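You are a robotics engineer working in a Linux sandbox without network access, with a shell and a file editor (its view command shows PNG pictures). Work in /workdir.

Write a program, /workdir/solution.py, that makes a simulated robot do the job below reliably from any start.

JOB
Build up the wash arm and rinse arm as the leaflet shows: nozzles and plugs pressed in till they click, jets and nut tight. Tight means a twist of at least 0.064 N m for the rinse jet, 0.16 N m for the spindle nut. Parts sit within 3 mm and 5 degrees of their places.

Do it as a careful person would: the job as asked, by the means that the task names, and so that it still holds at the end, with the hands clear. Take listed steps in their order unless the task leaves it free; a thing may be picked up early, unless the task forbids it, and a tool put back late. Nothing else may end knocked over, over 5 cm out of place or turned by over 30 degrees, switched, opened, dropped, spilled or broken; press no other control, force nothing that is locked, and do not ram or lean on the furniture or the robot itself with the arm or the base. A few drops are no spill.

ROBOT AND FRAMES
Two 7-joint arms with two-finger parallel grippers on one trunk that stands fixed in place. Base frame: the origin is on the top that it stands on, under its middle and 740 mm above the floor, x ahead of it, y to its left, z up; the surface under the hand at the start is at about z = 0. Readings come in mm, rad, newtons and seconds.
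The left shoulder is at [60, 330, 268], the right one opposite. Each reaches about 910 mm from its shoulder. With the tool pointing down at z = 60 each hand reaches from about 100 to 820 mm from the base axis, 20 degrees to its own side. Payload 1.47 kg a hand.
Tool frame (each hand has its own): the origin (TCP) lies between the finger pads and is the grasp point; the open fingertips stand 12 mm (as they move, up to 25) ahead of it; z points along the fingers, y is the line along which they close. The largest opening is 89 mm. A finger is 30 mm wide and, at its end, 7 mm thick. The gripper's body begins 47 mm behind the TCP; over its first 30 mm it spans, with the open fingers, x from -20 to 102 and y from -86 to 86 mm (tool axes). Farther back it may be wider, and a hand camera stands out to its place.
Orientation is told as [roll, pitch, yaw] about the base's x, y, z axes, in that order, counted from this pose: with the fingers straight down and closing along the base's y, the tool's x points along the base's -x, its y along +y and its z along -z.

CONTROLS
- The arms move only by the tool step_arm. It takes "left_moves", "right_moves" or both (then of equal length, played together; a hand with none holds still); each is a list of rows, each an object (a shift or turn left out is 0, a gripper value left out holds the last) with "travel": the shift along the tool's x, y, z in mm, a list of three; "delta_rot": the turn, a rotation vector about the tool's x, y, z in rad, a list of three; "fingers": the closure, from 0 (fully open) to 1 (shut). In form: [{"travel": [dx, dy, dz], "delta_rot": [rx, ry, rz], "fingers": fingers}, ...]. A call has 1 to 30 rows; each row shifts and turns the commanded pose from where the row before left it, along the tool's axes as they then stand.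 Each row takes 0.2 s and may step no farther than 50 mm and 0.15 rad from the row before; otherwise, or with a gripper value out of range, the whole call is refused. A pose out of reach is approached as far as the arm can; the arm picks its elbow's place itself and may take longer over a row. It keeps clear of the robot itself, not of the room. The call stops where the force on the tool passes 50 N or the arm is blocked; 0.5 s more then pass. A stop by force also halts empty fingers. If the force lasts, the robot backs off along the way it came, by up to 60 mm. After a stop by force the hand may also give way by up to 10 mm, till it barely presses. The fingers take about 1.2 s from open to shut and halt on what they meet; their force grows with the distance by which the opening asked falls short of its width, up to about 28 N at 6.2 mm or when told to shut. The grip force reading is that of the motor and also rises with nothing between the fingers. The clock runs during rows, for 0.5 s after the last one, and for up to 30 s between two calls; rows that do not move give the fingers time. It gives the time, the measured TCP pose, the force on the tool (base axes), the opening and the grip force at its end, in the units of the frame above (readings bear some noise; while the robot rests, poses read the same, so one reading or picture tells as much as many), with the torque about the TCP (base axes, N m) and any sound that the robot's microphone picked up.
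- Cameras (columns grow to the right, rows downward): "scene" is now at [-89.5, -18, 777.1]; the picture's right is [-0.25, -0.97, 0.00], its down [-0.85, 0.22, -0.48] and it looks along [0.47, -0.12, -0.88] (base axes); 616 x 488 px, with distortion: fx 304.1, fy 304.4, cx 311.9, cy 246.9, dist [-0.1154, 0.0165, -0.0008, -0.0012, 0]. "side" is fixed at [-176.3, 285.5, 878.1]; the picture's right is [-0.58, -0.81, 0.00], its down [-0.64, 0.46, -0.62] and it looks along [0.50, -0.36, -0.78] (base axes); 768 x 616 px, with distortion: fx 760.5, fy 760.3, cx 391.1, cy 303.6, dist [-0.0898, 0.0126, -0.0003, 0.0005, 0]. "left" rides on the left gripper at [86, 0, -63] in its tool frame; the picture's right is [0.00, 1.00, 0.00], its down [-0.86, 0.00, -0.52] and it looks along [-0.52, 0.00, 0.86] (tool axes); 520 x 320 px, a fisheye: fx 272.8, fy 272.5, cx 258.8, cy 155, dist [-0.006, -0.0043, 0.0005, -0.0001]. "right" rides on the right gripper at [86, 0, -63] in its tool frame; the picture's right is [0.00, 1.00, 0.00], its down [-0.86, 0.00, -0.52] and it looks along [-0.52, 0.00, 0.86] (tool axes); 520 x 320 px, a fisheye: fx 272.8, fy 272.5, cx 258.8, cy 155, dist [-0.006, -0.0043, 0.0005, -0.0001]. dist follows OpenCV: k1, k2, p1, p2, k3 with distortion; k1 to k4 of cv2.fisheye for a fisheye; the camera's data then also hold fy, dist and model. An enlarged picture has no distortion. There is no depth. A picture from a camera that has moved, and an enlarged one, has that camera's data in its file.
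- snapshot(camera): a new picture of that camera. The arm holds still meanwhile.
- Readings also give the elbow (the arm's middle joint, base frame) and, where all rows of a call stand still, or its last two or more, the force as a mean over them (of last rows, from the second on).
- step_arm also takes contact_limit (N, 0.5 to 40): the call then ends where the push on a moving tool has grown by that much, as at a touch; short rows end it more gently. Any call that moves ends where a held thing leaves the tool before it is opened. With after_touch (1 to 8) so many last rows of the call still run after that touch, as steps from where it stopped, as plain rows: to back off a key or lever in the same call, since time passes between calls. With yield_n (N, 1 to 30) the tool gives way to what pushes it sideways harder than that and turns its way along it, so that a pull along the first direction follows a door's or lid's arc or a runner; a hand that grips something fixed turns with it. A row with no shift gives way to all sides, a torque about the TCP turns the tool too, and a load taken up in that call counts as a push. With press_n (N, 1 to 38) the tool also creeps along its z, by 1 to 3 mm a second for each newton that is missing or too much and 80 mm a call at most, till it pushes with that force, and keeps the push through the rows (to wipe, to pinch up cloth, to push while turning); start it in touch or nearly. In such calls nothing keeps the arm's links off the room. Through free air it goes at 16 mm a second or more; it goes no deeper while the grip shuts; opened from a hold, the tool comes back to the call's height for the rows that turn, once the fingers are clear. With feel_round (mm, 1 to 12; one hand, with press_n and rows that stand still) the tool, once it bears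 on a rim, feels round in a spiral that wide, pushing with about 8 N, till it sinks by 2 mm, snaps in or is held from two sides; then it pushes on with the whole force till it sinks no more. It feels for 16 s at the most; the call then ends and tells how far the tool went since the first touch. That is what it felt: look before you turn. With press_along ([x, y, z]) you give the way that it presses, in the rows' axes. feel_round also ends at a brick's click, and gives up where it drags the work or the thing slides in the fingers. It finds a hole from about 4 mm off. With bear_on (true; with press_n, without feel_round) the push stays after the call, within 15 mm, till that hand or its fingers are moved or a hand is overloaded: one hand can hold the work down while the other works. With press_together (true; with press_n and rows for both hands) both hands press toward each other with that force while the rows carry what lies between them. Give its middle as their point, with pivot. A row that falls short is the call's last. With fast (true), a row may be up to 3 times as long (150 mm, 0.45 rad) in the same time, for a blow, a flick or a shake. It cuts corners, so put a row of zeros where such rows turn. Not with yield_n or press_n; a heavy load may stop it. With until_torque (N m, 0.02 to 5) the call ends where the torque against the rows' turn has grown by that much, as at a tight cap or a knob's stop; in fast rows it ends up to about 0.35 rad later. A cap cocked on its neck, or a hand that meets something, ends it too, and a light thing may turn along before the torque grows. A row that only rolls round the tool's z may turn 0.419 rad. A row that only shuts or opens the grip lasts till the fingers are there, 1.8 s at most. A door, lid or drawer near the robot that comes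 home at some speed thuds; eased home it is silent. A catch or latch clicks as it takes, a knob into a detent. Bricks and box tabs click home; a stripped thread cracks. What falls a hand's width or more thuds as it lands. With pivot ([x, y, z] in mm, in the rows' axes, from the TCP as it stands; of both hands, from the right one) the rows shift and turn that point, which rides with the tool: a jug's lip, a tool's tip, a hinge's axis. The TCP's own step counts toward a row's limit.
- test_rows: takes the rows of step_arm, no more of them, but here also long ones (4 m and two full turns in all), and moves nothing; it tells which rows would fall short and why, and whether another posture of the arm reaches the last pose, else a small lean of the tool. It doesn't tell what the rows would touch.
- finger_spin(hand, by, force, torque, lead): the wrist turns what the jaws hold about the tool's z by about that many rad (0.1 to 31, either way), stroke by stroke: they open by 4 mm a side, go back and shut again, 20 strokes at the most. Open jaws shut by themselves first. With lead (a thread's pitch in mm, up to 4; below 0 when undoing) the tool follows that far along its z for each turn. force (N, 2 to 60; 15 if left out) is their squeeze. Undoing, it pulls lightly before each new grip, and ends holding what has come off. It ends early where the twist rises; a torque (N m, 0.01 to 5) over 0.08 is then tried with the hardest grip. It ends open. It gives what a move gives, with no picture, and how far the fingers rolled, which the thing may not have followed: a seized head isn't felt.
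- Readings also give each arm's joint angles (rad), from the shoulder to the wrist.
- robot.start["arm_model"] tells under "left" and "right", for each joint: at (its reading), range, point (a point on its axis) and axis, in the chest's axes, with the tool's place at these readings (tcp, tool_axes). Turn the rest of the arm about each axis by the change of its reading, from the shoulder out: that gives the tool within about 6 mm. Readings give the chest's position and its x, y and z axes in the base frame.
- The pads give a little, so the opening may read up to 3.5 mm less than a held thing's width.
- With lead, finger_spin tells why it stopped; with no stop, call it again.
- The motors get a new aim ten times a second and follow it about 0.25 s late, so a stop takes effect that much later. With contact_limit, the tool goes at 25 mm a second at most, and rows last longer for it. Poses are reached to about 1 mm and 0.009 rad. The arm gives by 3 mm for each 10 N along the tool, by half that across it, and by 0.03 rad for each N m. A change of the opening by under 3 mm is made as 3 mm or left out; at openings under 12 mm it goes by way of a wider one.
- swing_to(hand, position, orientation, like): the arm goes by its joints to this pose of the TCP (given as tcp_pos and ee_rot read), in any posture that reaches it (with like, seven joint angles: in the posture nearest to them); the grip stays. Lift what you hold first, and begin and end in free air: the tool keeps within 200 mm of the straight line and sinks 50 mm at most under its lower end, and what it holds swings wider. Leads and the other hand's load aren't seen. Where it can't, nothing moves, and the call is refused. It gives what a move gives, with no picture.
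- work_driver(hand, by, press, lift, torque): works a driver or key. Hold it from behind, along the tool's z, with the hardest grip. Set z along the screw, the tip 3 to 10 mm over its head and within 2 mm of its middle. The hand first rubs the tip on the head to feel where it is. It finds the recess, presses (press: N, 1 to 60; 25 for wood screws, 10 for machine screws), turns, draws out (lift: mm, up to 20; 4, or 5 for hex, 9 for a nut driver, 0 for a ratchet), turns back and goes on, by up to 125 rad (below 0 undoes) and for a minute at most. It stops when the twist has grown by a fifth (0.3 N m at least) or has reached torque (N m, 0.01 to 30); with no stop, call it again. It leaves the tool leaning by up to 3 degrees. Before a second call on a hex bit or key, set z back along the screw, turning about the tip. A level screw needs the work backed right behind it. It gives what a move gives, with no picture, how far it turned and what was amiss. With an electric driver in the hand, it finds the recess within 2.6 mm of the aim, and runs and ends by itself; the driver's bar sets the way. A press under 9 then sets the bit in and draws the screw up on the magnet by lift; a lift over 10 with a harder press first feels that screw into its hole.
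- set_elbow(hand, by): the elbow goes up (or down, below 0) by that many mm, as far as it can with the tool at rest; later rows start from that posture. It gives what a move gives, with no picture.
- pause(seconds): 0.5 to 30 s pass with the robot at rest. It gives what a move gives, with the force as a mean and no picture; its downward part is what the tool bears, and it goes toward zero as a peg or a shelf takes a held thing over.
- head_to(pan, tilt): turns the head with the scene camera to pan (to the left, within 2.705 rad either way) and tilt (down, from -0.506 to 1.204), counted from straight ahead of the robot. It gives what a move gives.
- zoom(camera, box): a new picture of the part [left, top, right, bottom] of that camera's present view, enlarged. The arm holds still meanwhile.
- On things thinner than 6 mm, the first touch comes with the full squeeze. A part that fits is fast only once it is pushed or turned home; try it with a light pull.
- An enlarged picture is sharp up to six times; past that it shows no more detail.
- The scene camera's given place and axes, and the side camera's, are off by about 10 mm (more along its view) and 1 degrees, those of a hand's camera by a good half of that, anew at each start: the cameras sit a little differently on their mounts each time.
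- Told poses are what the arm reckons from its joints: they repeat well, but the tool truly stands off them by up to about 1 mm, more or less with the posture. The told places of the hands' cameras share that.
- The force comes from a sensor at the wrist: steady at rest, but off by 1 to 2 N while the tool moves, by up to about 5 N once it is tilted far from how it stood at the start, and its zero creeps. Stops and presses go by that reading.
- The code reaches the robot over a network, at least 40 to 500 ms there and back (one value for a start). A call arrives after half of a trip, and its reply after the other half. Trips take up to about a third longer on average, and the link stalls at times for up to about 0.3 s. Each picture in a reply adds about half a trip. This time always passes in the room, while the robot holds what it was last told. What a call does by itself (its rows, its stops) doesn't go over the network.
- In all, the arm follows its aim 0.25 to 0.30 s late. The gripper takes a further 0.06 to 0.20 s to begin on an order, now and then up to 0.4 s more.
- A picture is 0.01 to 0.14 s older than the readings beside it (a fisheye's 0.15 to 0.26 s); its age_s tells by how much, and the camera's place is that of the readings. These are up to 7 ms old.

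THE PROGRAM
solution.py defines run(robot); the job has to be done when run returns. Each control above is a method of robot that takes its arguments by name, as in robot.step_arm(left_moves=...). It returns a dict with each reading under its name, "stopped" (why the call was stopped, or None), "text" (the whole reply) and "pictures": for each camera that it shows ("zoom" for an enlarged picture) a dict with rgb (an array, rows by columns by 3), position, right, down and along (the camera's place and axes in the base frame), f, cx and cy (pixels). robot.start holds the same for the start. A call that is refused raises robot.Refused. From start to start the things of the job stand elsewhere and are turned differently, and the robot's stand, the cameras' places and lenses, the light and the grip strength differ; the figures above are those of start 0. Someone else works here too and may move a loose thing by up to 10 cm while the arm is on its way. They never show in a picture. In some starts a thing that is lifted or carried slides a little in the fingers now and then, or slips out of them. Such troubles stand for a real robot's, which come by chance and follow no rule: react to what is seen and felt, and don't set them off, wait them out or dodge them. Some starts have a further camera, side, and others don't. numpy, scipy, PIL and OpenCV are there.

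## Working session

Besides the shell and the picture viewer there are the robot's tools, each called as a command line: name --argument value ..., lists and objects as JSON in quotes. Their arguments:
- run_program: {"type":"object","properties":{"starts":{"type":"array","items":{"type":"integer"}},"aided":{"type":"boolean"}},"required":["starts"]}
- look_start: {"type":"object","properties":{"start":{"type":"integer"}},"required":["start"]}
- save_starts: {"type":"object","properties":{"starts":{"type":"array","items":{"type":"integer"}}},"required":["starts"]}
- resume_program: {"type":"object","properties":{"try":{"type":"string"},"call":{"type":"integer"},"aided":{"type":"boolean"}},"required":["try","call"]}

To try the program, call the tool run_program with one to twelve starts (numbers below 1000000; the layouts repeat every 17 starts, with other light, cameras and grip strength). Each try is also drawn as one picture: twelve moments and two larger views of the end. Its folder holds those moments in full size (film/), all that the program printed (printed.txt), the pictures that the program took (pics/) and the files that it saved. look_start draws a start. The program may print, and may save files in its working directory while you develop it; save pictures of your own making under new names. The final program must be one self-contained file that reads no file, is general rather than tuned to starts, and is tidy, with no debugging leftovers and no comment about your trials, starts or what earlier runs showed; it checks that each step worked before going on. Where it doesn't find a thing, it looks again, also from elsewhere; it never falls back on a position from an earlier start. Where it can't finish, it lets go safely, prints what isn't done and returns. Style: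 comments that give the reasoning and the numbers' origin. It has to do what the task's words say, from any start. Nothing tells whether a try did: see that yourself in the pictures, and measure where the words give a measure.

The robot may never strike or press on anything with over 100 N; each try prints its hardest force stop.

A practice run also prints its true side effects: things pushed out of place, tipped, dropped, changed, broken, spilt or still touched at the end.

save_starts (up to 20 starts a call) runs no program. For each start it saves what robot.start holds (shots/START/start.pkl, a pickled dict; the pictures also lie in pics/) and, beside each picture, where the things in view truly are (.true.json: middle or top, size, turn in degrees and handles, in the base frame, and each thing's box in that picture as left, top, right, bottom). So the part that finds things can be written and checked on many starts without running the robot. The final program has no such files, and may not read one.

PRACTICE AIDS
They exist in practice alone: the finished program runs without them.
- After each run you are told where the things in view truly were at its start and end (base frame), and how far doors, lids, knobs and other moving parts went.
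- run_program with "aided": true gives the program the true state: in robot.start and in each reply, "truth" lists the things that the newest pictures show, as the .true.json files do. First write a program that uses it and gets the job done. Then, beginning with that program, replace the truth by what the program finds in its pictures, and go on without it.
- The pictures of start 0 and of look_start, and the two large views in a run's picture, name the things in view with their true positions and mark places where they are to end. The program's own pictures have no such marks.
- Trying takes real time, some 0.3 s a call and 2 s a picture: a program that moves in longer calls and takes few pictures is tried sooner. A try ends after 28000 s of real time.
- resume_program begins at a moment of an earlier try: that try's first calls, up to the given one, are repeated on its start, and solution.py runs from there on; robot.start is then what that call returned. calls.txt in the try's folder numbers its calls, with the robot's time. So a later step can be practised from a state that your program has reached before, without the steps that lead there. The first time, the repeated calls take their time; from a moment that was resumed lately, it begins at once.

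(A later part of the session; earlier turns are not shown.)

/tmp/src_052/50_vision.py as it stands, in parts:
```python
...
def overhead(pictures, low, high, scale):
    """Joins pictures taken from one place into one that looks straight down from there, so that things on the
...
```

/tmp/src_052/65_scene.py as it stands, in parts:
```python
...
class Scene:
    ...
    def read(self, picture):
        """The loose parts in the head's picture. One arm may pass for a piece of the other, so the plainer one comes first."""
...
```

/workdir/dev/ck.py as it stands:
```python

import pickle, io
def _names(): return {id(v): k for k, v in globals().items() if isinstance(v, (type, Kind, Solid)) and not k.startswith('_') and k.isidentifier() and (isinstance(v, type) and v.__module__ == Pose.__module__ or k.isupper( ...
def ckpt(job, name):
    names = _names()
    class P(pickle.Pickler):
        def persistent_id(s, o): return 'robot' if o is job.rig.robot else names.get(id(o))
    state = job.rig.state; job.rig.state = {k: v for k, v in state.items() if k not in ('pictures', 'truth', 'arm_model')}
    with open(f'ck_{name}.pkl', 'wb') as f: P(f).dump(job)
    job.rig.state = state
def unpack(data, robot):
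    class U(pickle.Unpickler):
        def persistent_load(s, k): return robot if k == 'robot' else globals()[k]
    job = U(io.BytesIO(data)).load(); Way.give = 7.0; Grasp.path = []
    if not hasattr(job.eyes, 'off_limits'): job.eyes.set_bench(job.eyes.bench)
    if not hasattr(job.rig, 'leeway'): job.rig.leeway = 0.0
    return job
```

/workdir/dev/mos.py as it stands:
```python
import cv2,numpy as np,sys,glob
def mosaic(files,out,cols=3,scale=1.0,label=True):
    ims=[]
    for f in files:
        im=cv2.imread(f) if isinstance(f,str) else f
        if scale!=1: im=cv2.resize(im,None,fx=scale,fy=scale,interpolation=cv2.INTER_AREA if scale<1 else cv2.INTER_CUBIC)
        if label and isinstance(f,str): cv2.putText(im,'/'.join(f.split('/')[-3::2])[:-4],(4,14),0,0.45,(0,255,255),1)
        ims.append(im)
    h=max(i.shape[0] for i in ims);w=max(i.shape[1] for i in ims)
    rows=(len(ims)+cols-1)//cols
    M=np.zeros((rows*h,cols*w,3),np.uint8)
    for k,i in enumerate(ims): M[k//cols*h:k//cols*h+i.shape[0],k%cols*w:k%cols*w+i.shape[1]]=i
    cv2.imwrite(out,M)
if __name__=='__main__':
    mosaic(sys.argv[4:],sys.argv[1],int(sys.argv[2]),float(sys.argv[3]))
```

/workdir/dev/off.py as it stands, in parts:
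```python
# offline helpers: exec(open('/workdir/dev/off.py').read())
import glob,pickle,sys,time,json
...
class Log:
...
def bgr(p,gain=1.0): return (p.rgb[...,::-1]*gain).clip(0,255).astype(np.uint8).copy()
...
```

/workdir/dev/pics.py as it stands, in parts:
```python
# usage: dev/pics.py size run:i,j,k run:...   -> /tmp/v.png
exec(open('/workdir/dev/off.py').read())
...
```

run_program --starts '[85,86,87,88,89,90,92,93,95,97,98,100]'

```text
start 85: the program ran to its end; ended at 2949 s after 1498 calls; force stops 0; side effects: none; picture: runs/052_start85/film.png
truly, at the start (base frame, mm): arm manifold middle [370.0, -100.0, 77.0], turned -90.0 degrees; seal ring middle [315.0, 25.0, 12.0], turned 90.0 degrees; thrust washer middle [405.0, 25.0, 12.0], turned 90.0 degrees; wash arm middle [496.0, -14.0, 29.0], turned -90.0 degrees; bearing bush middle [232.0, 39.0, 24.0], turned 179.0 degrees; spacer sleeve middle [234.0, -116.0, 16.0], turned -29.0 degrees; rinse arm middle [178.0, -152.0, 9.0], turned 92.0 degrees; top washer middle [294.0, -523.0, 4.0], turned -58.0 degrees; wash nozzle middle [229.0, 252.0, 11.0], turned 171.0 degrees; wash nozzle middle [243.0, 152.0, 19.0], turned 9.0 degrees; wash nozzle middle [269.0, 99.0, 19.0], turned -69.0 degrees; wash nozzle middle [310.0, 279.0, 11.0], turned 55.0 degrees; wash nozzle middle [362.0, 297.0, 11.0], turned 164.0 degrees; wash nozzle middle [418.0, 273.0, 11.0], turned 90.0 degrees; end plug middle [192.0, 98.0, 13.0], turned -68.0 degrees; end plug middle [266.0, 201.0, 21.0], turned -86.0 degrees
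truly, at the end (base frame, mm): arm manifold middle [370.0, -100.0, 77.0], turned -90.0 degrees; seal ring middle [370.0, -100.0, 43.0], turned 120.0 degrees; thrust washer middle [370.0, -100.0, 52.0], turned 62.0 degrees; wash arm middle [370.0, -100.0, 69.0], turned 91.0 degrees; bearing bush middle [370.0, -100.0, 76.0], turned 174.0 degrees; spacer sleeve middle [370.0, -100.0, 99.0], turned -149.0 degrees; rinse arm middle [370.0, -100.0, 116.0], turned 180.0 degrees; top washer middle [371.0, -100.0, 128.0], turned 32.0 degrees; wash nozzle middle [372.0, -240.0, 79.0], turned 165.0 degrees; wash nozzle middle [368.0, 0.0, 79.0], turned 161.0 degrees; wash nozzle middle [369.0, -40.0, 79.0], turned 124.0 degrees; wash nozzle middle [371.0, -160.0, 79.0], turned -153.0 degrees; wash nozzle middle [372.0, -200.0, 79.0], turned -179.0 degrees; wash nozzle middle [367.0, 40.0, 79.0], turned 92.0 degrees; end plug middle [373.0, -281.0, 79.0], turned -128.0 degrees; end plug middle [366.0, 81.0, 79.0], turned -174.0 degrees
The wash arm and the rinse arm are built up.

start 86: the program ran to its end; ended at 3023 s after 1573 calls; force stops 0; side effects: none; picture: runs/052_start86/film.png
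truly, at the start (base frame, mm): arm manifold middle [320.0, 50.0, 77.0], turned -90.0 degrees; seal ring middle [355.0, 189.0, 12.0], turned 163.0 degrees; thrust washer middle [177.0, 189.0, 12.0], turned 176.0 degrees; wash arm middle [445.0, 150.0, 29.0], turned -90.0 degrees; bearing bush middle [207.0, -57.0, 24.0], turned -95.0 degrees; spacer sleeve middle [340.0, -75.0, 16.0], turned 90.0 degrees; rinse arm middle [132.0, 13.0, 14.0], turned 83.0 degrees; top washer middle [369.0, -207.0, 12.0], turned -127.0 degrees; wash nozzle middle [195.0, 243.0, 19.0], turned -59.0 degrees; wash nozzle middle [166.0, 375.0, 19.0], turned 46.0 degrees; wash nozzle middle [220.0, 339.0, 19.0], turned -21.0 degrees; wash nozzle middle [368.0, 420.0, 11.0], turned 158.0 degrees; wash nozzle middle [315.0, 298.0, 23.0], turned 90.0 degrees; wash nozzle middle [167.0, 302.0, 19.0], turned -139.0 degrees; end plug middle [306.0, 405.0, 13.0], turned 135.0 degrees; end plug middle [222.0, 426.0, 13.0], turned -128.0 degrees
truly, at the end (base frame, mm): arm manifold middle [320.0, 50.0, 77.0], turned -90.0 degrees; seal ring middle [320.0, 51.0, 43.0], turned 164.0 degrees; thrust washer middle [320.0, 50.0, 52.0], turned 146.0 degrees; wash arm middle [319.0, 51.0, 69.0], turned 91.0 degrees; bearing bush middle [320.0, 50.0, 76.0], turned -98.0 degrees; spacer sleeve middle [320.0, 50.0, 99.0], turned 97.0 degrees; rinse arm middle [320.0, 50.0, 116.0], turned 1.0 degrees; top washer middle [320.0, 50.0, 128.0], turned -67.0 degrees; wash nozzle middle [318.0, 111.0, 79.0], turned 165.0 degrees; wash nozzle middle [320.0, -49.0, 79.0], turned 116.0 degrees; wash nozzle middle [317.0, 191.0, 79.0], turned -141.0 degrees; wash nozzle middle [321.0, -89.0, 79.0], turned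 62.0 degrees; wash nozzle middle [318.0, 151.0, 79.0], turned 91.0 degrees; wash nozzle middle [320.0, -9.0, 79.0], turned 86.0 degrees; end plug middle [322.0, -130.0, 79.0], turned 77.0 degrees; end plug middle [317.0, 232.0, 79.0], turned 87.0 degrees
end plug at +180 mm: stopped (left hand): the held thing left the tool; the commanded pose is now the measured one
rinse arm: the rinse arm doesn't go down the spindle
The wash arm and the rinse arm are built up.

start 87: the program ran to its end; ended at 2938 s after 1468 calls; force stops 0; side effects: none; picture: runs/052_start87/film.png
truly, at the start (base frame, mm): arm manifold middle [320.0, -50.0, 77.0], turned -90.0 degrees; seal ring middle [278.0, 71.0, 12.0], turned -80.0 degrees; thrust washer middle [355.0, 75.0, 12.0], turned 90.0 degrees; wash arm middle [445.0, 50.0, 29.0], turned -90.0 degrees; bearing bush middle [265.0, -175.0, 24.0], turned 90.0 degrees; spacer sleeve middle [207.0, 82.0, 16.0], turned -114.0 degrees; rinse arm middle [190.0, -130.0, 25.0], turned -90.0 degrees; top washer middle [396.0, -314.0, 12.0], turned -26.0 degrees; wash nozzle middle [155.0, 121.0, 19.0], turned 90.0 degrees; wash nozzle middle [272.0, 288.0, 19.0], turned 75.0 degrees; wash nozzle middle [191.0, 173.0, 19.0], turned -10.0 degrees; wash nozzle middle [118.0, 174.0, 10.0], turned -138.0 degrees; wash nozzle middle [310.0, 301.0, 11.0], turned -4.0 degrees; wash nozzle middle [210.0, 322.0, 11.0], turned -18.0 degrees; end plug middle [372.0, 318.0, 13.0], turned 57.0 degrees; end plug middle [214.0, 270.0, 21.0], turned 55.0 degrees
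truly, at the end (base frame, mm): arm manifold middle [319.0, -50.0, 77.0], turned -90.0 degrees; seal ring middle [319.0, -50.0, 43.0], turned -48.0 degrees; thrust washer middle [319.0, -50.0, 52.0], turned 62.0 degrees; wash arm middle [319.0, -50.0, 69.0], turned -90.0 degrees; bearing bush middle [319.0, -50.0, 76.0], turned 149.0 degrees; spacer sleeve middle [319.0, -50.0, 99.0], turned 34.0 degrees; rinse arm middle [319.0, -50.0, 116.0], turned 1.0 degrees; top washer middle [319.0, -50.0, 128.0], turned 35.0 degrees; wash nozzle middle [318.0, 10.0, 79.0], turned 106.0 degrees; wash nozzle middle [319.0, -190.0, 79.0], turned 77.0 degrees; wash nozzle middle [319.0, -110.0, 79.0], turned -94.0 degrees; wash nozzle middle [318.0, 50.0, 79.0], turned 15.0 degrees; wash nozzle middle [319.0, -150.0, 79.0], turned 17.0 degrees; wash nozzle middle [318.0, 90.0, 79.0], turned -135.0 degrees; end plug middle [318.0, 131.0, 79.0], turned 64.0 degrees; end plug middle [319.0, -231.0, 79.0], turned -34.0 degrees
The wash arm and the rinse arm are built up.

start 88: the program ran to its end; ended at 2905 s after 1469 calls; force stops 0; side effects: none; picture: runs/052_start88/film.png
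truly, at the start (base frame, mm): arm manifold middle [370.0, 0.0, 77.0], turned -90.0 degrees; seal ring middle [315.0, 125.0, 12.0], turned 90.0 degrees; thrust washer middle [405.0, 125.0, 12.0], turned 90.0 degrees; wash arm middle [505.0, 92.0, 29.0], turned 88.0 degrees; bearing bush middle [139.0, -90.0, 16.0], turned 26.0 degrees; spacer sleeve middle [389.0, -100.0, 16.0], turned -75.0 degrees; rinse arm middle [183.0, 115.0, 15.0], turned -112.0 degrees; top washer middle [379.0, -391.0, 4.0], turned 56.0 degrees; wash nozzle middle [310.0, 300.0, 23.0], turned 90.0 degrees; wash nozzle middle [422.0, 355.0, 11.0], turned -55.0 degrees; wash nozzle middle [365.0, 197.0, 23.0], turned -2.0 degrees; wash nozzle middle [347.0, 336.0, 19.0], turned 19.0 degrees; wash nozzle middle [280.0, 396.0, 11.0], turned -170.0 degrees; wash nozzle middle [294.0, 349.0, 12.0], turned 51.0 degrees; end plug middle [359.0, 387.0, 13.0], turned -82.0 degrees; end plug middle [420.0, 248.0, 23.0], turned 90.0 degrees
truly, at the end (base frame, mm): arm manifold middle [369.0, 0.0, 77.0], turned -90.0 degrees; seal ring middle [369.0, 0.0, 43.0], turned 90.0 degrees; thrust washer middle [369.0, 0.0, 52.0], turned 91.0 degrees; wash arm middle [369.0, 0.0, 69.0], turned 89.0 degrees; bearing bush middle [369.0, 0.0, 76.0], turned -143.0 degrees; spacer sleeve middle [369.0, 0.0, 99.0], turned 1.0 degrees; rinse arm middle [369.0, 0.0, 116.0], turned 0.0 degrees; top washer middle [370.0, 1.0, 128.0], turned 177.0 degrees; wash nozzle middle [371.0, 100.0, 79.0], turned 89.0 degrees; wash nozzle middle [371.0, 140.0, 79.0], turned 88.0 degrees; wash nozzle middle [370.0, 60.0, 79.0], turned 26.0 degrees; wash nozzle middle [368.0, -60.0, 79.0], turned 42.0 degrees; wash nozzle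 middle [366.0, -140.0, 79.0], turned -120.0 degrees; wash nozzle middle [367.0, -100.0, 79.0], turned 30.0 degrees; end plug middle [372.0, 181.0, 79.0], turned -114.0 degrees; end plug middle [366.0, -181.0, 79.0], turned -31.0 degrees
rinse jet at -135 mm: the rinse jet didn't catch its thread
The wash arm and the rinse arm are built up.

start 89: the program ran to its end; ended at 2681 s after 1412 calls; force stops 0; side effects: none; picture: runs/052_start89/film.png
truly, at the start (base frame, mm): arm manifold middle [304.0, -63.0, 77.0], turned 175.0 degrees; seal ring middle [265.0, 75.0, 12.0], turned 90.0 degrees; thrust washer middle [355.0, 75.0, 12.0], turned 90.0 degrees; wash arm middle [445.0, 50.0, 29.0], turned -90.0 degrees; bearing bush middle [195.0, 79.0, 24.0], turned -104.0 degrees; spacer sleeve middle [340.0, -175.0, 16.0], turned 90.0 degrees; rinse arm middle [190.0, -130.0, 25.0], turned -90.0 degrees; top washer middle [255.0, -206.0, 12.0], turned -107.0 degrees; wash nozzle middle [260.0, 250.0, 23.0], turned 90.0 degrees; wash nozzle middle [329.0, 310.0, 11.0], turned 118.0 degrees; wash nozzle middle [247.0, 322.0, 11.0], turned -173.0 degrees; wash nozzle middle [193.0, 317.0, 11.0], turned -24.0 degrees; wash nozzle middle [203.0, 140.0, 19.0], turned 161.0 degrees; wash nozzle middle [280.0, 320.0, 10.0], turned 119.0 degrees; end plug middle [383.0, 339.0, 13.0], turned 105.0 degrees; end plug middle [188.0, 227.0, 21.0], turned 34.0 degrees
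truly, at the end (base frame, mm): arm manifold middle [303.0, -63.0, 77.0], turned 175.0 degrees; seal ring middle [303.0, -63.0, 43.0], turned 115.0 degrees; thrust washer middle [303.0, -62.0, 52.0], turned 88.0 degrees; wash arm middle [303.0, -62.0, 69.0], turned -95.0 degrees; bearing bush middle [303.0, -63.0, 76.0], turned -136.0 degrees; spacer sleeve middle [304.0, -63.0, 99.0], turned 145.0 degrees; rinse arm middle [303.0, -63.0, 116.0], turned -4.0 degrees; top washer middle [304.0, -63.0, 128.0], turned -172.0 degrees; wash nozzle middle [311.0, 37.0, 79.0], turned -154.0 degrees; wash nozzle middle [298.0, -122.0, 80.0], turned 51.0 degrees; wash nozzle middle [291.0, -202.0, 79.0], turned -8.0 degrees; wash nozzle middle [314.0, 77.0, 79.0], turned 73.0 degrees; wash nozzle middle [307.0, -3.0, 79.0], turned -28.0 degrees; wash nozzle middle [295.0, -162.0, 79.0], turned -139.0 degrees; end plug middle [317.0, 118.0, 79.0], turned 71.0 degrees; end plug middle [288.0, -243.0, 79.0], turned -28.0 degrees
rinse jet at -135 mm: stopped in row 2 (right hand): the held thing left the tool; the commanded pose is now the measured one
The wash arm and the rinse arm are built up.

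start 90: the program ran to its end; ended at 2984 s after 1427 calls; force stops 0; side effects: none; picture: runs/052_start90/film.png
truly, at the start (base frame, mm): arm manifold middle [370.0, 50.0, 77.0], turned -90.0 degrees; seal ring middle [333.0, 184.0, 12.0], turned -157.0 degrees; thrust washer middle [405.0, 175.0, 12.0], turned 90.0 degrees; wash arm middle [495.0, 150.0, 29.0], turned -90.0 degrees; bearing bush middle [378.0, -78.0, 24.0], turned 22.0 degrees; spacer sleeve middle [255.0, -65.0, 16.0], turned 121.0 degrees; rinse arm middle [226.0, 157.0, 22.0], turned 103.0 degrees; top washer middle [202.0, -167.0, 12.0], turned 149.0 degrees; wash nozzle middle [319.0, 423.0, 11.0], turned 107.0 degrees; wash nozzle middle [310.0, 298.0, 23.0], turned 90.0 degrees; wash nozzle middle [372.0, 443.0, 11.0], turned 61.0 degrees; wash nozzle middle [256.0, 384.0, 18.0], turned -53.0 degrees; wash nozzle middle [311.0, 383.0, 18.0], turned -71.0 degrees; wash nozzle middle [365.0, 246.0, 23.0], turned 90.0 degrees; end plug middle [427.0, 410.0, 13.0], turned -116.0 degrees; end plug middle [420.0, 298.0, 23.0], turned 90.0 degrees
truly, at the end (base frame, mm): arm manifold middle [369.0, 50.0, 77.0], turned -90.0 degrees; seal ring middle [369.0, 51.0, 43.0], turned 173.0 degrees; thrust washer middle [369.0, 50.0, 52.0], turned 92.0 degrees; wash arm middle [368.0, 50.0, 69.0], turned 91.0 degrees; bearing bush middle [368.0, 50.0, 76.0], turned 43.0 degrees; spacer sleeve middle [369.0, 51.0, 99.0], turned 125.0 degrees; rinse arm middle [369.0, 51.0, 116.0], turned -180.0 degrees; top washer middle [369.0, 50.0, 128.0], turned 28.0 degrees; wash nozzle middle [371.0, -50.0, 79.0], turned -121.0 degrees; wash nozzle middle [366.0, 150.0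, 79.0], turned 122.0 degrees; wash nozzle middle [365.0, 190.0, 79.0], turned -119.0 degrees; wash nozzle middle [370.0, -10.0, 79.0], turned 80.0 degrees; wash nozzle middle [372.0, -90.0, 79.0], turned 15.0 degrees; wash nozzle middle [367.0, 110.0, 79.0], turned 122.0 degrees; end plug middle [364.0, 231.0, 79.0], turned -135.0 degrees; end plug middle [373.0, -131.0, 79.0], turned -28.0 degrees
wash arm: the fingers didn't shut on the bearing bush
wash arm: the fingers met something beside the bearing bush
wash arm: the right arm has no room for a straight move
The wash arm and the rinse arm are built up.

start 92: the program ran to its end; ended at 2735 s after 1467 calls; force stops 0; side effects: none; picture: runs/052_start92/film.png
truly, at the start (base frame, mm): arm manifold middle [320.0, 0.0, 77.0], turned -90.0 degrees; seal ring middle [196.0, 135.0, 12.0], turned 34.0 degrees; thrust washer middle [328.0, 113.0, 12.0], turned -4.0 degrees; wash arm middle [445.0, 100.0, 29.0], turned -90.0 degrees; bearing bush middle [247.0, -131.0, 24.0], turned 173.0 degrees; spacer sleeve middle [340.0, -125.0, 16.0], turned 90.0 degrees; rinse arm middle [190.0, -80.0, 25.0], turned -90.0 degrees; top washer middle [407.0, -316.0, 12.0], turned 105.0 degrees; wash nozzle middle [198.0, 325.0, 19.0], turned -39.0 degrees; wash nozzle middle [169.0, 251.0, 19.0], turned -24.0 degrees; wash nozzle middle [373.0, 247.0, 23.0], turned 52.0 degrees; wash nozzle middle [269.0, 152.0, 19.0], turned -2.0 degrees; wash nozzle middle [225.0, 212.0, 19.0], turned 94.0 degrees; wash nozzle middle [312.0, 387.0, 11.0], turned -168.0 degrees; end plug middle [289.0, 346.0, 14.0], turned -176.0 degrees; end plug middle [355.0, 360.0, 12.0], turned 4.0 degrees
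truly, at the end (base frame, mm): arm manifold middle [320.0, 0.0, 77.0], turned -90.0 degrees; seal ring middle [320.0, 0.0, 43.0], turned 94.0 degrees; thrust washer middle [319.0, 0.0, 52.0], turned -4.0 degrees; wash arm middle [318.0, 1.0, 69.0], turned 91.0 degrees; bearing bush middle [319.0, 0.0, 76.0], turned 45.0 degrees; spacer sleeve middle [320.0, 1.0, 99.0], turned 7.0 degrees; rinse arm middle [319.0, 0.0, 116.0], turned 0.0 degrees; top washer middle [320.0, 0.0, 128.0], turned -166.0 degrees; wash nozzle middle [320.0, -99.0, 79.0], turned -34.0 degrees; wash nozzle middle [319.0, -59.0, 79.0], turned -146.0 degrees; wash nozzle middle [317.0, 101.0, 79.0], turned -7.0 degrees; wash nozzle middle [318.0, 61.0, 79.0], turned 95.0 degrees; wash nozzle middle [317.0, 141.0, 80.0], turned 51.0 degrees; wash nozzle middle [320.0, -139.0, 79.0], turned 29.0 degrees; end plug middle [321.0, -180.0, 79.0], turned -59.0 degrees; end plug middle [316.0, 182.0, 79.0], turned -72.0 degrees
The wash arm and the rinse arm are built up.

start 93: the program ran to its end; ended at 2546 s after 1417 calls; force stops 0; side effects: none; picture: runs/052_start93/film.png
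truly, at the start (base frame, mm): arm manifold middle [370.0, 0.0, 77.0], turned -90.0 degrees; seal ring middle [315.0, 125.0, 12.0], turned 90.0 degrees; thrust washer middle [405.0, 125.0, 12.0], turned 90.0 degrees; wash arm middle [495.0, 100.0, 29.0], turned -90.0 degrees; bearing bush middle [442.0, -145.0, 24.0], turned 123.0 degrees; spacer sleeve middle [390.0, -125.0, 16.0], turned 90.0 degrees; rinse arm middle [226.0, 6.0, 24.0], turned 86.0 degrees; top washer middle [351.0, -182.0, 12.0], turned 163.0 degrees; wash nozzle middle [267.0, 384.0, 11.0], turned -148.0 degrees; wash nozzle middle [365.0, 392.0, 11.0], turned -123.0 degrees; wash nozzle middle [324.0, 336.0, 18.0], turned 40.0 degrees; wash nozzle middle [274.0, 232.0, 19.0], turned 25.0 degrees; wash nozzle middle [419.0, 365.0, 11.0], turned -56.0 degrees; wash nozzle middle [221.0, 196.0, 19.0], turned -1.0 degrees; end plug middle [251.0, 288.0, 21.0], turned -167.0 degrees; end plug middle [420.0, 248.0, 23.0], turned 90.0 degrees
truly, at the end (base frame, mm): arm manifold middle [370.0, 1.0, 77.0], turned -90.0 degrees; seal ring middle [370.0, 1.0, 43.0], turned 89.0 degrees; thrust washer middle [369.0, 1.0, 52.0], turned 119.0 degrees; wash arm middle [369.0, 0.0, 69.0], turned -90.0 degrees; bearing bush middle [369.0, 0.0, 76.0], turned 147.0 degrees; spacer sleeve middle [370.0, 1.0, 99.0], turned 61.0 degrees; rinse arm middle [370.0, 1.0, 116.0], turned -180.0 degrees; top washer middle [370.0, 1.0, 128.0], turned -138.0 degrees; wash nozzle middle [369.0, -140.0, 79.0], turned 30.0 degrees; wash nozzle middle [369.0, -100.0, 79.0], turned 30.0 degrees; wash nozzle middle [369.0, 140.0, 79.0], turned 27.0 degrees; wash nozzle middle [369.0, 60.0, 79.0], turned 21.0 degrees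; wash nozzle middle [369.0, -60.0, 79.0], turned 30.0 degrees; wash nozzle middle [369.0, 100.0, 79.0], turned 75.0 degrees; end plug middle [369.0, 181.0, 79.0], turned 44.0 degrees; end plug middle [369.0, -181.0, 79.0], turned 32.0 degrees
The wash arm and the rinse arm are built up.

start 95: the program ran to its end; ended at 2742 s after 1357 calls; force stops 0; side effects: none; picture: runs/052_start95/film.png
truly, at the start (base frame, mm): arm manifold middle [320.0, 50.0, 77.0], turned -90.0 degrees; seal ring middle [265.0, 175.0, 12.0], turned 90.0 degrees; thrust washer middle [337.0, 164.0, 12.0], turned 140.0 degrees; wash arm middle [445.0, 150.0, 29.0], turned -90.0 degrees; bearing bush middle [265.0, -75.0, 24.0], turned 90.0 degrees; spacer sleeve middle [324.0, -69.0, 16.0], turned 0.0 degrees; rinse arm middle [167.0, 15.0, 25.0], turned -84.0 degrees; top washer middle [286.0, -346.0, 4.0], turned -95.0 degrees; wash nozzle middle [175.0, 204.0, 19.0], turned -141.0 degrees; wash nozzle middle [171.0, 290.0, 19.0], turned 150.0 degrees; wash nozzle middle [217.0, 323.0, 19.0], turned -178.0 degrees; wash nozzle middle [321.0, 414.0, 11.0], turned -91.0 degrees; wash nozzle middle [200.0, 361.0, 19.0], turned 157.0 degrees; wash nozzle middle [315.0, 246.0, 23.0], turned 90.0 degrees; end plug middle [266.0, 444.0, 13.0], turned 83.0 degrees; end plug middle [368.0, 418.0, 13.0], turned -2.0 degrees
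truly, at the end (base frame, mm): arm manifold middle [319.0, 50.0, 77.0], turned -90.0 degrees; seal ring middle [319.0, 50.0, 43.0], turned 88.0 degrees; thrust washer middle [319.0, 51.0, 52.0], turned 140.0 degrees; wash arm middle [318.0, 50.0, 69.0], turned -90.0 degrees; bearing bush middle [318.0, 50.0, 76.0], turned -180.0 degrees; spacer sleeve middle [319.0, 50.0, 99.0], turned 3.0 degrees; rinse arm middle [319.0, 50.0, 116.0], turned 1.0 degrees; top washer middle [318.0, 50.0, 128.0], turned 26.0 degrees; wash nozzle middle [317.0, 150.0, 79.0], turned 35.0 degrees; wash nozzle middle [317.0, 190.0, 79.0], turned -102.0 degrees; wash nozzle middle [318.0, -50.0, 79.0], turned 95.0 degrees; wash nozzle middle [318.0, -10.0, 79.0], turned 150.0 degrees; wash nozzle middle [318.0, -90.0, 79.0], turned 4.0 degrees; wash nozzle middle [317.0, 110.0, 79.0], turned 90.0 degrees; end plug middle [317.0, 231.0, 79.0], turned 53.0 degrees; end plug middle [318.0, -131.0, 79.0], turned -32.0 degrees
The wash arm and the rinse arm are built up.

start 97: the program ran to its end; ended at 3120 s after 1663 calls; force stops 0; side effects: none; picture: runs/052_start97/film.png
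truly, at the start (base frame, mm): arm manifold middle [370.0, 50.0, 77.0], turned -90.0 degrees; seal ring middle [270.0, 186.0, 12.0], turned -79.0 degrees; thrust washer middle [405.0, 175.0, 12.0], turned 90.0 degrees; wash arm middle [495.0, 150.0, 29.0], turned -90.0 degrees; bearing bush middle [402.0, -69.0, 24.0], turned -138.0 degrees; spacer sleeve middle [179.0, 6.0, 8.0], turned -131.0 degrees; rinse arm middle [240.0, -30.0, 25.0], turned -90.0 degrees; top washer middle [340.0, -364.0, 4.0], turned -4.0 degrees; wash nozzle middle [286.0, 377.0, 18.0], turned -7.0 degrees; wash nozzle middle [184.0, 242.0, 10.0], turned 127.0 degrees; wash nozzle middle [310.0, 246.0, 23.0], turned 90.0 degrees; wash nozzle middle [261.0, 323.0, 18.0], turned 72.0 degrees; wash nozzle middle [244.0, 256.0, 19.0], turned 163.0 degrees; wash nozzle middle [427.0, 385.0, 18.0], turned -150.0 degrees; end plug middle [432.0, 445.0, 13.0], turned -119.0 degrees; end plug middle [240.0, 389.0, 21.0], turned 63.0 degrees
truly, at the end (base frame, mm): arm manifold middle [370.0, 50.0, 77.0], turned -90.0 degrees; seal ring middle [370.0, 50.0, 43.0], turned -106.0 degrees; thrust washer middle [370.0, 49.0, 52.0], turned 29.0 degrees; wash arm middle [369.0, 50.0, 69.0], turned 90.0 degrees; bearing bush middle [370.0, 49.0, 76.0], turned -110.0 degrees; spacer sleeve middle [370.0, 49.0, 99.0], turned -78.0 degrees; rinse arm middle [370.0, 50.0, 116.0], turned -2.0 degrees; top washer middle [370.0, 50.0, 128.0], turned 61.0 degrees; wash nozzle middle [368.0, -90.0, 79.0], turned -93.0 degrees; wash nozzle middle [369.0, -10.0, 80.0], turned -17.0 degrees; wash nozzle middle [370.0, 110.0, 79.0], turned 0.0 degrees; wash nozzle middle [370.0, 190.0, 79.0], turned -76.0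 degrees; wash nozzle middle [370.0, 150.0, 79.0], turned 76.0 degrees; wash nozzle middle [368.0, -50.0, 79.0], turned -46.0 degrees; end plug middle [368.0, -131.0, 79.0], turned -121.0 degrees; end plug middle [370.0, 231.0, 79.0], turned -89.0 degrees
wash arm: the wash arm has slid in the fingers
wash nozzle at -60 mm: the right arm has no posture for this
wash nozzle at -60 mm: stopped in row 4 (right hand): the held thing left the tool; the commanded pose is now the measured one
rinse jet at +135 mm: stopped (right hand): the held thing left the tool; the commanded pose is now the measured one
The wash arm and the rinse arm are built up.

start 98: the program ran to its end; ended at 3107 s after 1762 calls; force stops 0; side effects: none; picture: runs/052_start98/film.png
truly, at the start (base frame, mm): arm manifold middle [370.0, -50.0, 77.0], turned -90.0 degrees; seal ring middle [296.0, 75.0, 12.0], turned 32.0 degrees; thrust washer middle [405.0, 75.0, 12.0], turned 90.0 degrees; wash arm middle [495.0, 50.0, 29.0], turned -90.0 degrees; bearing bush middle [315.0, -175.0, 24.0], turned 90.0 degrees; spacer sleeve middle [181.0, -19.0, 8.0], turned 89.0 degrees; rinse arm middle [240.0, -130.0, 25.0], turned -90.0 degrees; top washer middle [390.0, -235.0, 12.0], turned 90.0 degrees; wash nozzle middle [420.0, 347.0, 11.0], turned 15.0 degrees; wash nozzle middle [258.0, 282.0, 19.0], turned 111.0 degrees; wash nozzle middle [315.0, 340.0, 11.0], turned -38.0 degrees; wash nozzle middle [365.0, 199.0, 23.0], turned -76.0 degrees; wash nozzle middle [378.0, 348.0, 11.0], turned -166.0 degrees; wash nozzle middle [322.0, 305.0, 13.0], turned 74.0 degrees; end plug middle [218.0, 230.0, 21.0], turned 129.0 degrees; end plug middle [216.0, 123.0, 21.0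], turned 26.0 degrees
truly, at the end (base frame, mm): arm manifold middle [369.0, -50.0, 77.0], turned -90.0 degrees; seal ring middle [369.0, -50.0, 43.0], turned 61.0 degrees; thrust washer middle [368.0, -50.0, 52.0], turned 90.0 degrees; wash arm middle [368.0, -50.0, 69.0], turned -90.0 degrees; bearing bush middle [368.0, -50.0, 76.0], turned 146.0 degrees; spacer sleeve middle [369.0, -50.0, 99.0], turned 52.0 degrees; rinse arm middle [369.0, -50.0, 116.0], turned -1.0 degrees; top washer middle [369.0, -50.0, 128.0], turned -121.0 degrees; wash nozzle middle [369.0, -190.0, 79.0], turned 14.0 degrees; wash nozzle middle [367.0, 50.0, 80.0], turned 99.0 degrees; wash nozzle middle [368.0, -110.0, 79.0], turned 30.0 degrees; wash nozzle middle [367.0, 10.0, 79.0], turned -75.0 degrees; wash nozzle middle [369.0, -150.0, 80.0], turned 75.0 degrees; wash nozzle middle [367.0, 90.0, 79.0], turned -131.0 degrees; end plug middle [367.0, 131.0, 79.0], turned -50.0 degrees; end plug middle [369.0, -231.0, 79.0], turned -35.0 degrees
wash nozzle at -100 mm: stopped in row 3 (left hand): the held thing left the tool; the commanded pose is now the measured one
wash nozzle at -140 mm: the fingers met something beside the wash nozzle
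wash nozzle at -140 mm: the fingers met something beside the wash nozzle
wash nozzle at -140 mm: stopped in row 6 (left hand): the held thing left the tool; the commanded pose is now the measured one
wash nozzle at -140 mm: stopped in row 15 (left hand): the held thing left the tool; the commanded pose is now the measured one
The wash arm and the rinse arm are built up.

start 100: the program ran to its end; ended at 3190 s after 1607 calls; force stops 0; side effects: none; picture: runs/052_start100/film.png
truly, at the start (base frame, mm): arm manifold middle [370.0, 0.0, 77.0], turned -90.0 degrees; seal ring middle [315.0, 125.0, 12.0], turned 90.0 degrees; thrust washer middle [405.0, 125.0, 12.0], turned 90.0 degrees; wash arm middle [495.0, 100.0, 29.0], turned -90.0 degrees; bearing bush middle [315.0, -125.0, 24.0], turned 90.0 degrees; spacer sleeve middle [390.0, -125.0, 16.0], turned 90.0 degrees; rinse arm middle [240.0, -80.0, 25.0], turned -90.0 degrees; top washer middle [454.0, -345.0, 10.0], turned -88.0 degrees; wash nozzle middle [259.0, 330.0, 19.0], turned 0.0 degrees; wash nozzle middle [224.0, 310.0, 19.0], turned 42.0 degrees; wash nozzle middle [210.0, 263.0, 19.0], turned -81.0 degrees; wash nozzle middle [343.0, 369.0, 11.0], turned 170.0 degrees; wash nozzle middle [365.0, 248.0, 23.0], turned 90.0 degrees; wash nozzle middle [375.0, 379.0, 10.0], turned -26.0 degrees; end plug middle [241.0, 215.0, 21.0], turned 111.0 degrees; end plug middle [300.0, 355.0, 13.0], turned -149.0 degrees
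truly, at the end (base frame, mm): arm manifold middle [369.0, 0.0, 77.0], turned -91.0 degrees; seal ring middle [369.0, 0.0, 43.0], turned 119.0 degrees; thrust washer middle [369.0, 0.0, 52.0], turned 86.0 degrees; wash arm middle [368.0, 0.0, 69.0], turned -90.0 degrees; bearing bush middle [369.0, 0.0, 76.0], turned 5.0 degrees; spacer sleeve middle [369.0, 0.0, 99.0], turned 94.0 degrees; rinse arm middle [369.0, 0.0, 116.0], turned -1.0 degrees; top washer middle [370.0, 0.0, 128.0], turned 11.0 degrees; wash nozzle middle [368.0, -60.0, 79.0], turned 102.0 degrees; wash nozzle middle [369.0, 140.0, 79.0], turned -12.0 degrees; wash nozzle middle [369.0, 100.0, 80.0], turned 153.0 degrees; wash nozzle middle [368.0, -140.0, 79.0], turned 83.0 degrees; wash nozzle middle [369.0, 60.0, 79.0], turned 149.0 degrees; wash nozzle middle [368.0, -100.0, 79.0], turned -164.0 degrees; end plug middle [369.0, 181.0, 79.0], turned -39.0 degrees; end plug middle [368.0, -181.0, 79.0], turned -119.0 degrees
wash arm: the rinse jet isn't where it should be
rinse jet at +70 mm: the rinse jet came tight too early
rinse jet at +70 mm: stopped in row 5 (right hand): the held thing left the tool; the commanded pose is now the measured one
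The wash arm and the rinse arm are built up.
```

```bash
cd /workdir; grep -c LEANT runs/052_*/trace.txt; grep -h "END t" runs/052_*/trace.txt; grep "swing off\|REFUSED\|elbow elsewhere" runs/052_*/trace.txt | cut -c1-220 | head -30; ls runs/052_start100/film
```

```text
runs/052_start100/trace.txt:0
runs/052_start85/trace.txt:0
runs/052_start86/trace.txt:0
runs/052_start87/trace.txt:0
runs/052_start88/trace.txt:0
runs/052_start89/trace.txt:0
runs/052_start90/trace.txt:0
runs/052_start92/trace.txt:0
runs/052_start93/trace.txt:0
runs/052_start95/trace.txt:0
runs/052_start97/trace.txt:0
runs/052_start98/trace.txt:0
[1607] END t 3187.6 real 7207 cpu 171
[1498] END t 2946.7 real 6509 cpu 139
[1573] END t 3020.8 real 6986 cpu 170
[1468] END t 2936.2 real 6924 cpu 138
[1469] END t 2902.6 real 6833 cpu 140
[1412] END t 2679.3 real 6330 cpu 127
[1427] END t 2980.6 real 6907 cpu 201
[1467] END t 2733.9 real 6564 cpu 155
[1417] END t 2545.3 real 6083 cpu 116
[1357] END t 2739.7 real 6316 cpu 126
[1663] END t 3118.3 real 6960 cpu 202
[1762] END t 3106.5 real 6765 cpu 244
runs/052_start100/trace.txt:[205]    REFUSED swing_to swing_to was refused: it found no way there; nothing moved
runs/052_start100/trace.txt:[349]    REFUSED swing_to swing_to was refused: it found no way there; nothing moved
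runs/052_start100/trace.txt:[536]    REFUSED swing_to swing_to was refused: it found no way there; nothing moved
runs/052_start100/trace.txt:[586]    REFUSED swing_to swing_to was refused: it found no way there; nothing moved
runs/052_start100/trace.txt:[786]    REFUSED swing_to swing_to was refused: it found no way there; nothing moved
runs/052_start100/trace.txt:[896]    REFUSED swing_to swing_to was refused: it found no way there; nothing moved
runs/052_start100/trace.txt:[967]    swing off left [ 0.74 -0.07 -0.35  2.49 -0.57  0.76  2.28] -> [ 0.98  0.01 -0.83  2.54 -0.86  0.43  2.22] got [ 0.61  0.01 -0.46  2.54 -0.85  0.43  2.22]
runs/052_start100/trace.txt:[1073]    REFUSED swing_to swing_to was refused: it found no way there; nothing moved
runs/052_start100/trace.txt:[1376]    REFUSED swing_to swing_to was refused: it found no way there; nothing moved
runs/052_start100/trace.txt:[1378]    REFUSED swing_to swing_to was refused: it found no way there; nothing moved
runs/052_start85/trace.txt:[381]    REFUSED swing_to swing_to was refused: it found no way there; nothing moved
runs/052_start85/trace.txt:[611]    REFUSED swing_to swing_to was refused: it found no way there; nothing moved
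runs/052_start85/trace.txt:[979]    REFUSED swing_to swing_to was refused: it found no way there; nothing moved
runs/052_start85/trace.txt:[1094]    REFUSED swing_to swing_to was refused: it found no way there; nothing moved
runs/052_start85/trace.txt:[1123]    REFUSED swing_to swing_to was refused: it found no way there; nothing moved
runs/052_start85/trace.txt:[1125]    REFUSED swing_to swing_to was refused: it found no way there; nothing moved
runs/052_start85/trace.txt:[1185]    REFUSED swing_to swing_to was refused: it found no way there; nothing moved
runs/052_start85/trace.txt:[1315]    REFUSED swing_to swing_to was refused: it found no way there; nothing moved
runs/052_start85/trace.txt:[1320]    swing off right [ 0.59 -0.07 -0.19  2.16  0.51  0.52 -2.48] -> [ 0.3   0.04  0.15  2.07  0.24  0.78 -2.54] got [ 0.6   0.04 -0.16  2.06  0.25  0.79 -2.55]
runs/052_start86/trace.txt:[139]    REFUSED swing_to swing_to was refused: it found no way there; nothing moved
runs/052_start86/trace.txt:[209]    REFUSED swing_to swing_to was refused: it found no way there; nothing moved
runs/052_start86/trace.txt:[337]    REFUSED swing_to swing_to was refused: it found no way there; nothing moved
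runs/052_start86/trace.txt:[343]    swing off left [ 0.88 -0.04  0.19  2.29  0.55  0.87  0.14] -> [0.55 0.04 0.51 2.26 0.26 1.07 0.24] got [0.87 0.03 0.2  2.26 0.28 1.07 0.22]
runs/052_start86/trace.txt:[759]    REFUSED swing_to swing_to was refused: it found no way there; nothing moved
runs/052_start86/trace.txt:[1045]    REFUSED swing_to swing_to was refused: it found no way there; nothing moved
runs/052_start86/trace.txt:[1189]    REFUSED swing_to swing_to was refused: it found no way there; nothing moved
runs/052_start86/trace.txt:[1275]    REFUSED swing_to swing_to was refused: it found no way there; nothing moved
runs/052_start86/trace.txt:[1276]    REFUSED swing_to swing_to was refused: it found no way there; nothing moved
runs/052_start86/trace.txt:[1344]    REFUSED swing_to swing_to was refused: it found no way there; nothing moved
runs/052_start86/trace.txt:[1345]    REFUSED swing_to swing_to was refused: it found no way there; nothing moved
00_0s.png
01_73s.png
02_146s.png
03_293s.png
04_458s.png
05_776s.png
06_960s.png
07_1316s.png
08_1623s.png
09_2219s.png
10_2736s.png
11_3190s.png
```

View /workdir/runs/052_start100/film.png

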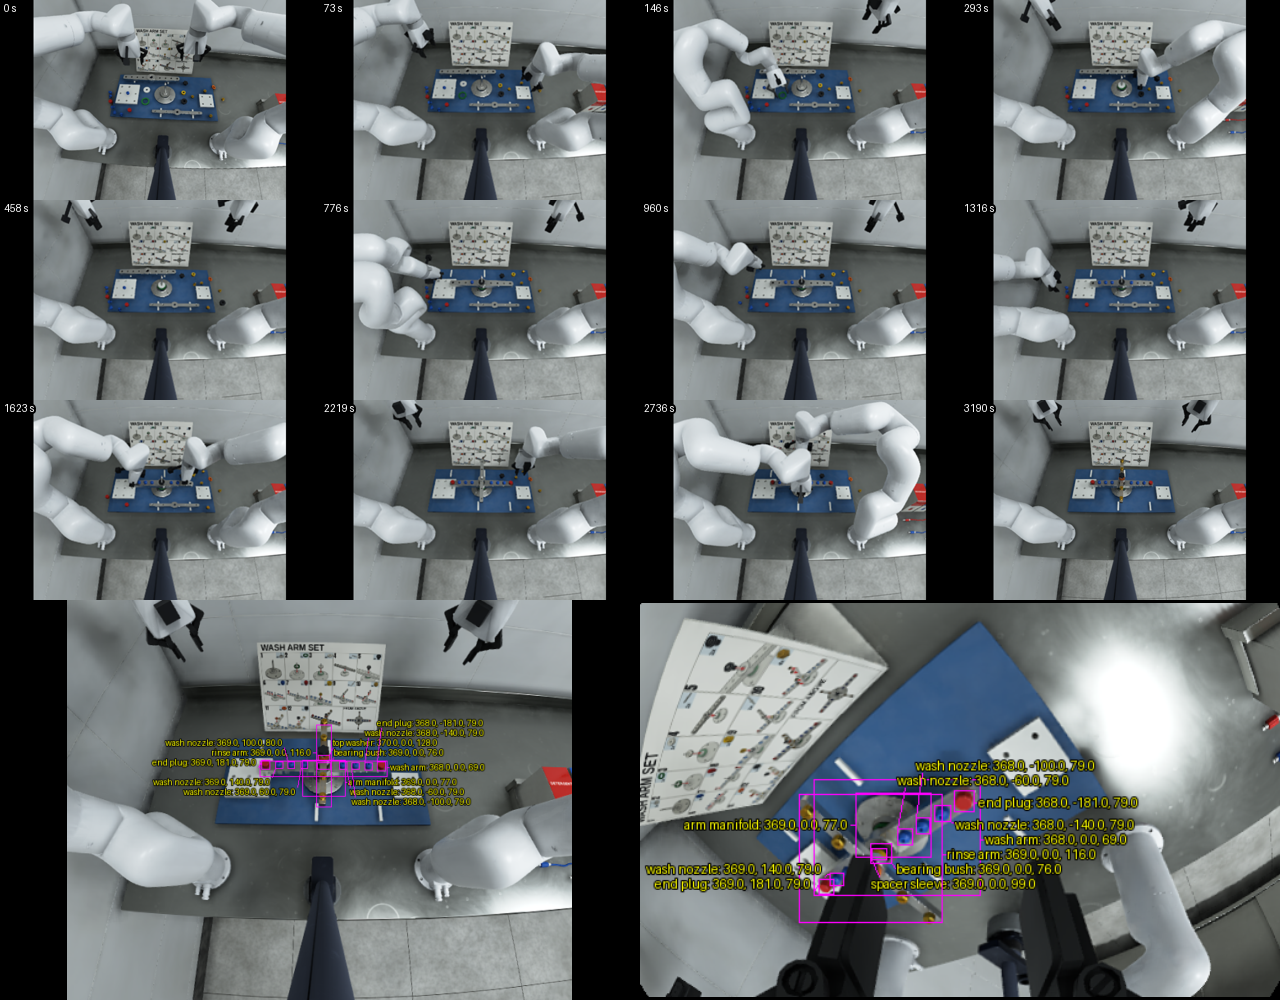

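```bash
cd /workdir; for r in runs/052_*; do echo $r; grep "   spin" $r/trace.txt | cut -c1-120 | sed -E 's/([0-9]\.[0-9])[0-9]{3,}/\1/g' | tr '\n' ';' | tr -s ' '; echo; done
python3 - <<'E'
import glob,cv2,numpy as np
exec(open('/workdir/dev/off.py').read())
ims=[]
for r in sorted(glob.glob('runs/052_*')):
    L=Log(r.split('/')[-1]); i=[j for j,e in enumerate(L.L) if e['name']=='scene'][-6:]
    p=overhead([L[j] for j in i],L.bench.p+[-170,-260,0],L.bench.p+[290,260,0],0.9)
    im=bgr(p,1.2); cv2.putText(im,r[9:],(5,20),0,0.6,(0,255,255),2); ims.append(im)
h=min(i.shape[0] for i in ims); w=min(i.shape[1] for i in ims)
cv2.imwrite('/tmp/v.png',np.vstack([np.hstack([i[:h,:w] for i in ims[k:k+4]]) for k in (0,4,8)]))
E
```

```text
runs/052_start100
[1209] spin 0.017 2 [ 0.78 -0.26 2.82] of 18.5 3.267;[1331] spin 15.76 8 [-1.06 -0.3 -0.41] of 18.5 19.0;[1396] spin 15.568 8 [-0.75 -0.26 0.29] of 18.5 18.8;[1466] spin 15.621 8 [-0.8 0.41 0.58] of 18.5 18.8;[1519] spin 15.691 8 [-0.11 -1.18 0.91] of 18.5 18.9;[1594] spin 17.628 7 [-0.47 -0.25 3.41] of 37.6 20.878;[1595] spin 15.708 6 [-0.37 -0.25 -0.09] of 37.6 36.586;[1596] spin 1.1 3 [-0.37 -0.35 -0.49] of 37.6 37.686;
runs/052_start85
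[1156] spin 15.656 8 [-0.88 -0.77 0.97] of 18.5 18.906;[1276] spin 15.481 8 [-0.56 1.56 0.73] of 18.5 18.731;[1333] spin 15.219 8 [ 0.13 0.02 -0.75] of 12.3 18.469;[1407] spin 15.254 7 [-0.22 -0.51 0.31] of 13.1 18.5;[1485] spin 18.675 7 [-0.03 0.03 3.11] of 36.7 21.925;[1486] spin 15.708 6 [0.47 0.13 1.31] of 36.7 37.633;[1487] spin 0.175 2 [0.27 0.13 1.51] of 36.7 37.808;
runs/052_start86
[1302] spin 15.499 8 [ 1.11 -0.04 0.31] of 15.1 18.7;[1367] spin 15.586 8 [-0.76 -0.86 0.4 ] of 18.5 18.836;[1416] spin 15.586 8 [ 0.02 -0.19 0.68] of 18.5 18.836;[1480] spin 15.411 8 [-0.52 -1.42 2.54] of 14.2 18.661;[1560] spin 16.406 6 [ 0.38 -0.37 4.41] of 37.6 19.656;[1561] spin 15.708 6 [ 0.08 -0.57 1.21] of 37.6 35.364;[1562] spin 2.443 3 [ 0.18 -0.67 0.31] of 37.6 37.8;
runs/052_start87
[1207] spin 15.673 7 [-0.32 -0.47 -1.5 ] of 15.0 18.9;[1257] spin 15.848 8 [-0.59 -1.12 0.25] of 18.5 19.098;[1302] spin 15.656 8 [ 0.02 0.27 -0.61] of 18.5 18.906;[1376] spin 15.568 8 [-0.68 -0.17 -0.06] of 18.5 18.8;[1455] spin 18.5 7 [0.22 0.12 3.51] of 36.7 21.75;[1456] spin 15.708 6 [0.22 0.12 1.21] of 36.7 37.458;[1457] spin 0.017 2 [0.02 0.02 1.41] of 36.7 37.475;
runs/052_start88
[1106] spin 15.603 8 [-0.81 0.49 1.29] of 18.5 18.853;[1183] spin 15.289 9 [-0.69 -0.31 -0.09] of 18.5 18.539;[1249] spin 14.469 8 [-0.23 -1. -1.44] of 17.3 17.719;[1250] spin 0.175 2 [-0.53 -0.9 -1.84] of 17.3 17.8;[1385] spin 15.76 8 [-0.36 -0.36 -0.62] of 17.4 19.0;[1456] spin 17.104 6 [0.46 0.33 4.71] of 37.6 20.354;[1457] spin 15.708 6 [ 0.26 -0.67 2.41] of 37.6 36.062;[1458] spin 1.466 3 [ 0.46 -0.17 1.81] of 37.6 37.528;
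runs/052_start89
[1058] spin 15.376 8 [-0.99 -0.55 -0.3 ] of 18.5 18.6;[1119] spin 14.8 7 [ 0.45 -1.6 0.75] of 18.5 18.05;[1174] spin 15.237 8 [-0.46 0.75 0.68] of 18.4 18.4;[1332] spin 14.8 7 [-0.28 -1.16 2.71] of 18.5 18.05;[1400] spin 18.85 7 [-0.27 -0.79 4.41] of 37.6 22.1;[1401] spin 14.8 7 [-0.47 -0.29 3.61] of 37.6 36.9;
runs/052_start90
[1161] spin 15.586 8 [-0.79 0.21 0.4 ] of 18.5 18.836;[1229] spin 15.568 9 [-0.6 -0.27 0.3 ] of 18.5 18.8;[1279] spin 15.551 8 [ 0. -0.26 2.57] of 18.5 18.8;[1328] spin 15.464 8 [-0.77 -0.34 1.59] of 18.5 18.714;[1414] spin 17.628 7 [-0.71 -0.28 4.31] of 37.6 20.878;[1415] spin 15.708 6 [-0.41 1.32 2.11] of 37.6 36.586;[1416] spin 1.1 3 [-0.81 -0.28 1.81] of 37.6 37.686;
runs/052_start92
[1078] spin 15.725 7 [-0.95 0.31 -0.97] of 16.7 18.975;[1128] spin 15.708 8 [-0.43 -0.07 0.81] of 18.5 18.958;[1211] spin 15.656 9 [ 0.25 -0.03 -0.89] of 12.6 18.906;[1373] spin 15.708 8 [-0.25 0.11 0.58] of 13.4 18.958;[1454] spin 17.802 7 [-0.23 0.26 4.11] of 37.6 21.052;[1455] spin 15.708 6 [ 0.07 -0.14 2.91] of 37.6 36.76;[1456] spin 0.698 2 [-0.03 0.26 2.41] of 37.6 37.458;
runs/052_start93
[1164] spin 15.289 9 [-0.24 0.64 0.16] of 18.5 18.539;[1223] spin 15.621 7 [ 0.03 1. -0.22] of 18.5 18.8;[1274] spin 15.237 9 [-0.74 0.45 1.88] of 18.4 18.4;[1333] spin 15.691 8 [-0.08 0.01 0.12] of 11.6 18.9;[1404] spin 17.628 7 [-0.2 0.02 3.91] of 37.6 20.878;[1405] spin 15.708 6 [-0.2 0.32 1.51] of 37.6 36.586;[1406] spin 1.082 3 [-1. 0.32 1.41] of 37.6 37.668;
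runs/052_start95
[1092] spin 15.621 7 [-0.66 0.15 -0.32] of 14.9 18.8;[1150] spin 15.307 8 [-0.54 -0.41 1.19] of 18.5 18.5;[1212] spin 15.76 8 [-1.46 -1.03 1.28] of 18.5 19.0;[1272] spin 15.429 7 [-1.06 -0.86 0.04] of 14.2 18.6;[1344] spin 16.057 6 [-0.23 0.26 4.31] of 37.6 19.307;[1345] spin 15.708 6 [-0.03 0.76 2.31] of 37.6 35.015;[1346] spin 2.426 3 [-0.43 -0.44 1.51] of 37.6 37.441;
runs/052_start97
[1290] spin 15.656 8 [0.01 0.03 1.55] of 18.5 18.906;[1339] spin 15.446 7 [-0.44 -0.99 -0.94] of 13.8 18.6;[1507] spin 15.411 9 [ 1.1 -0.7 1.48] of 18.5 18.661;[1576] spin 15.516 8 [-0.7 2.39 1.11] of 18.5 18.766;[1650] spin 17.802 7 [ 0.31 -0.24 5.21] of 37.6 21.052;[1651] spin 15.708 6 [-0.79 -1.54 2.31] of 37.6 36.76;[1652] spin 0.698 2 [-0.29 -1.04 2.61] of 37.6 37.458;
runs/052_start98
[1521] spin 15.324 8 [ 0.75 0.77 -0.44] of 18.5 18.5;[1573] spin 15.464 8 [-0.98 -0.01 -0.56] of 13.2 18.714;[1622] spin 15.411 8 [-0.84 0.86 0.83] of 18.5 18.661;[1671] spin 15.568 9 [ 0. 0.57 -1.12] of 13.9 18.8;[1749] spin 17.453 7 [-0.36 -0.76 2.81] of 34.7 20.703;[1750] spin 15.708 6 [-0.36 -0.06 -0.19] of 34.7 36.411;[1751] spin 1.449 3 [-0.86 -0.76 -0.99] of 34.7 37.86;
```

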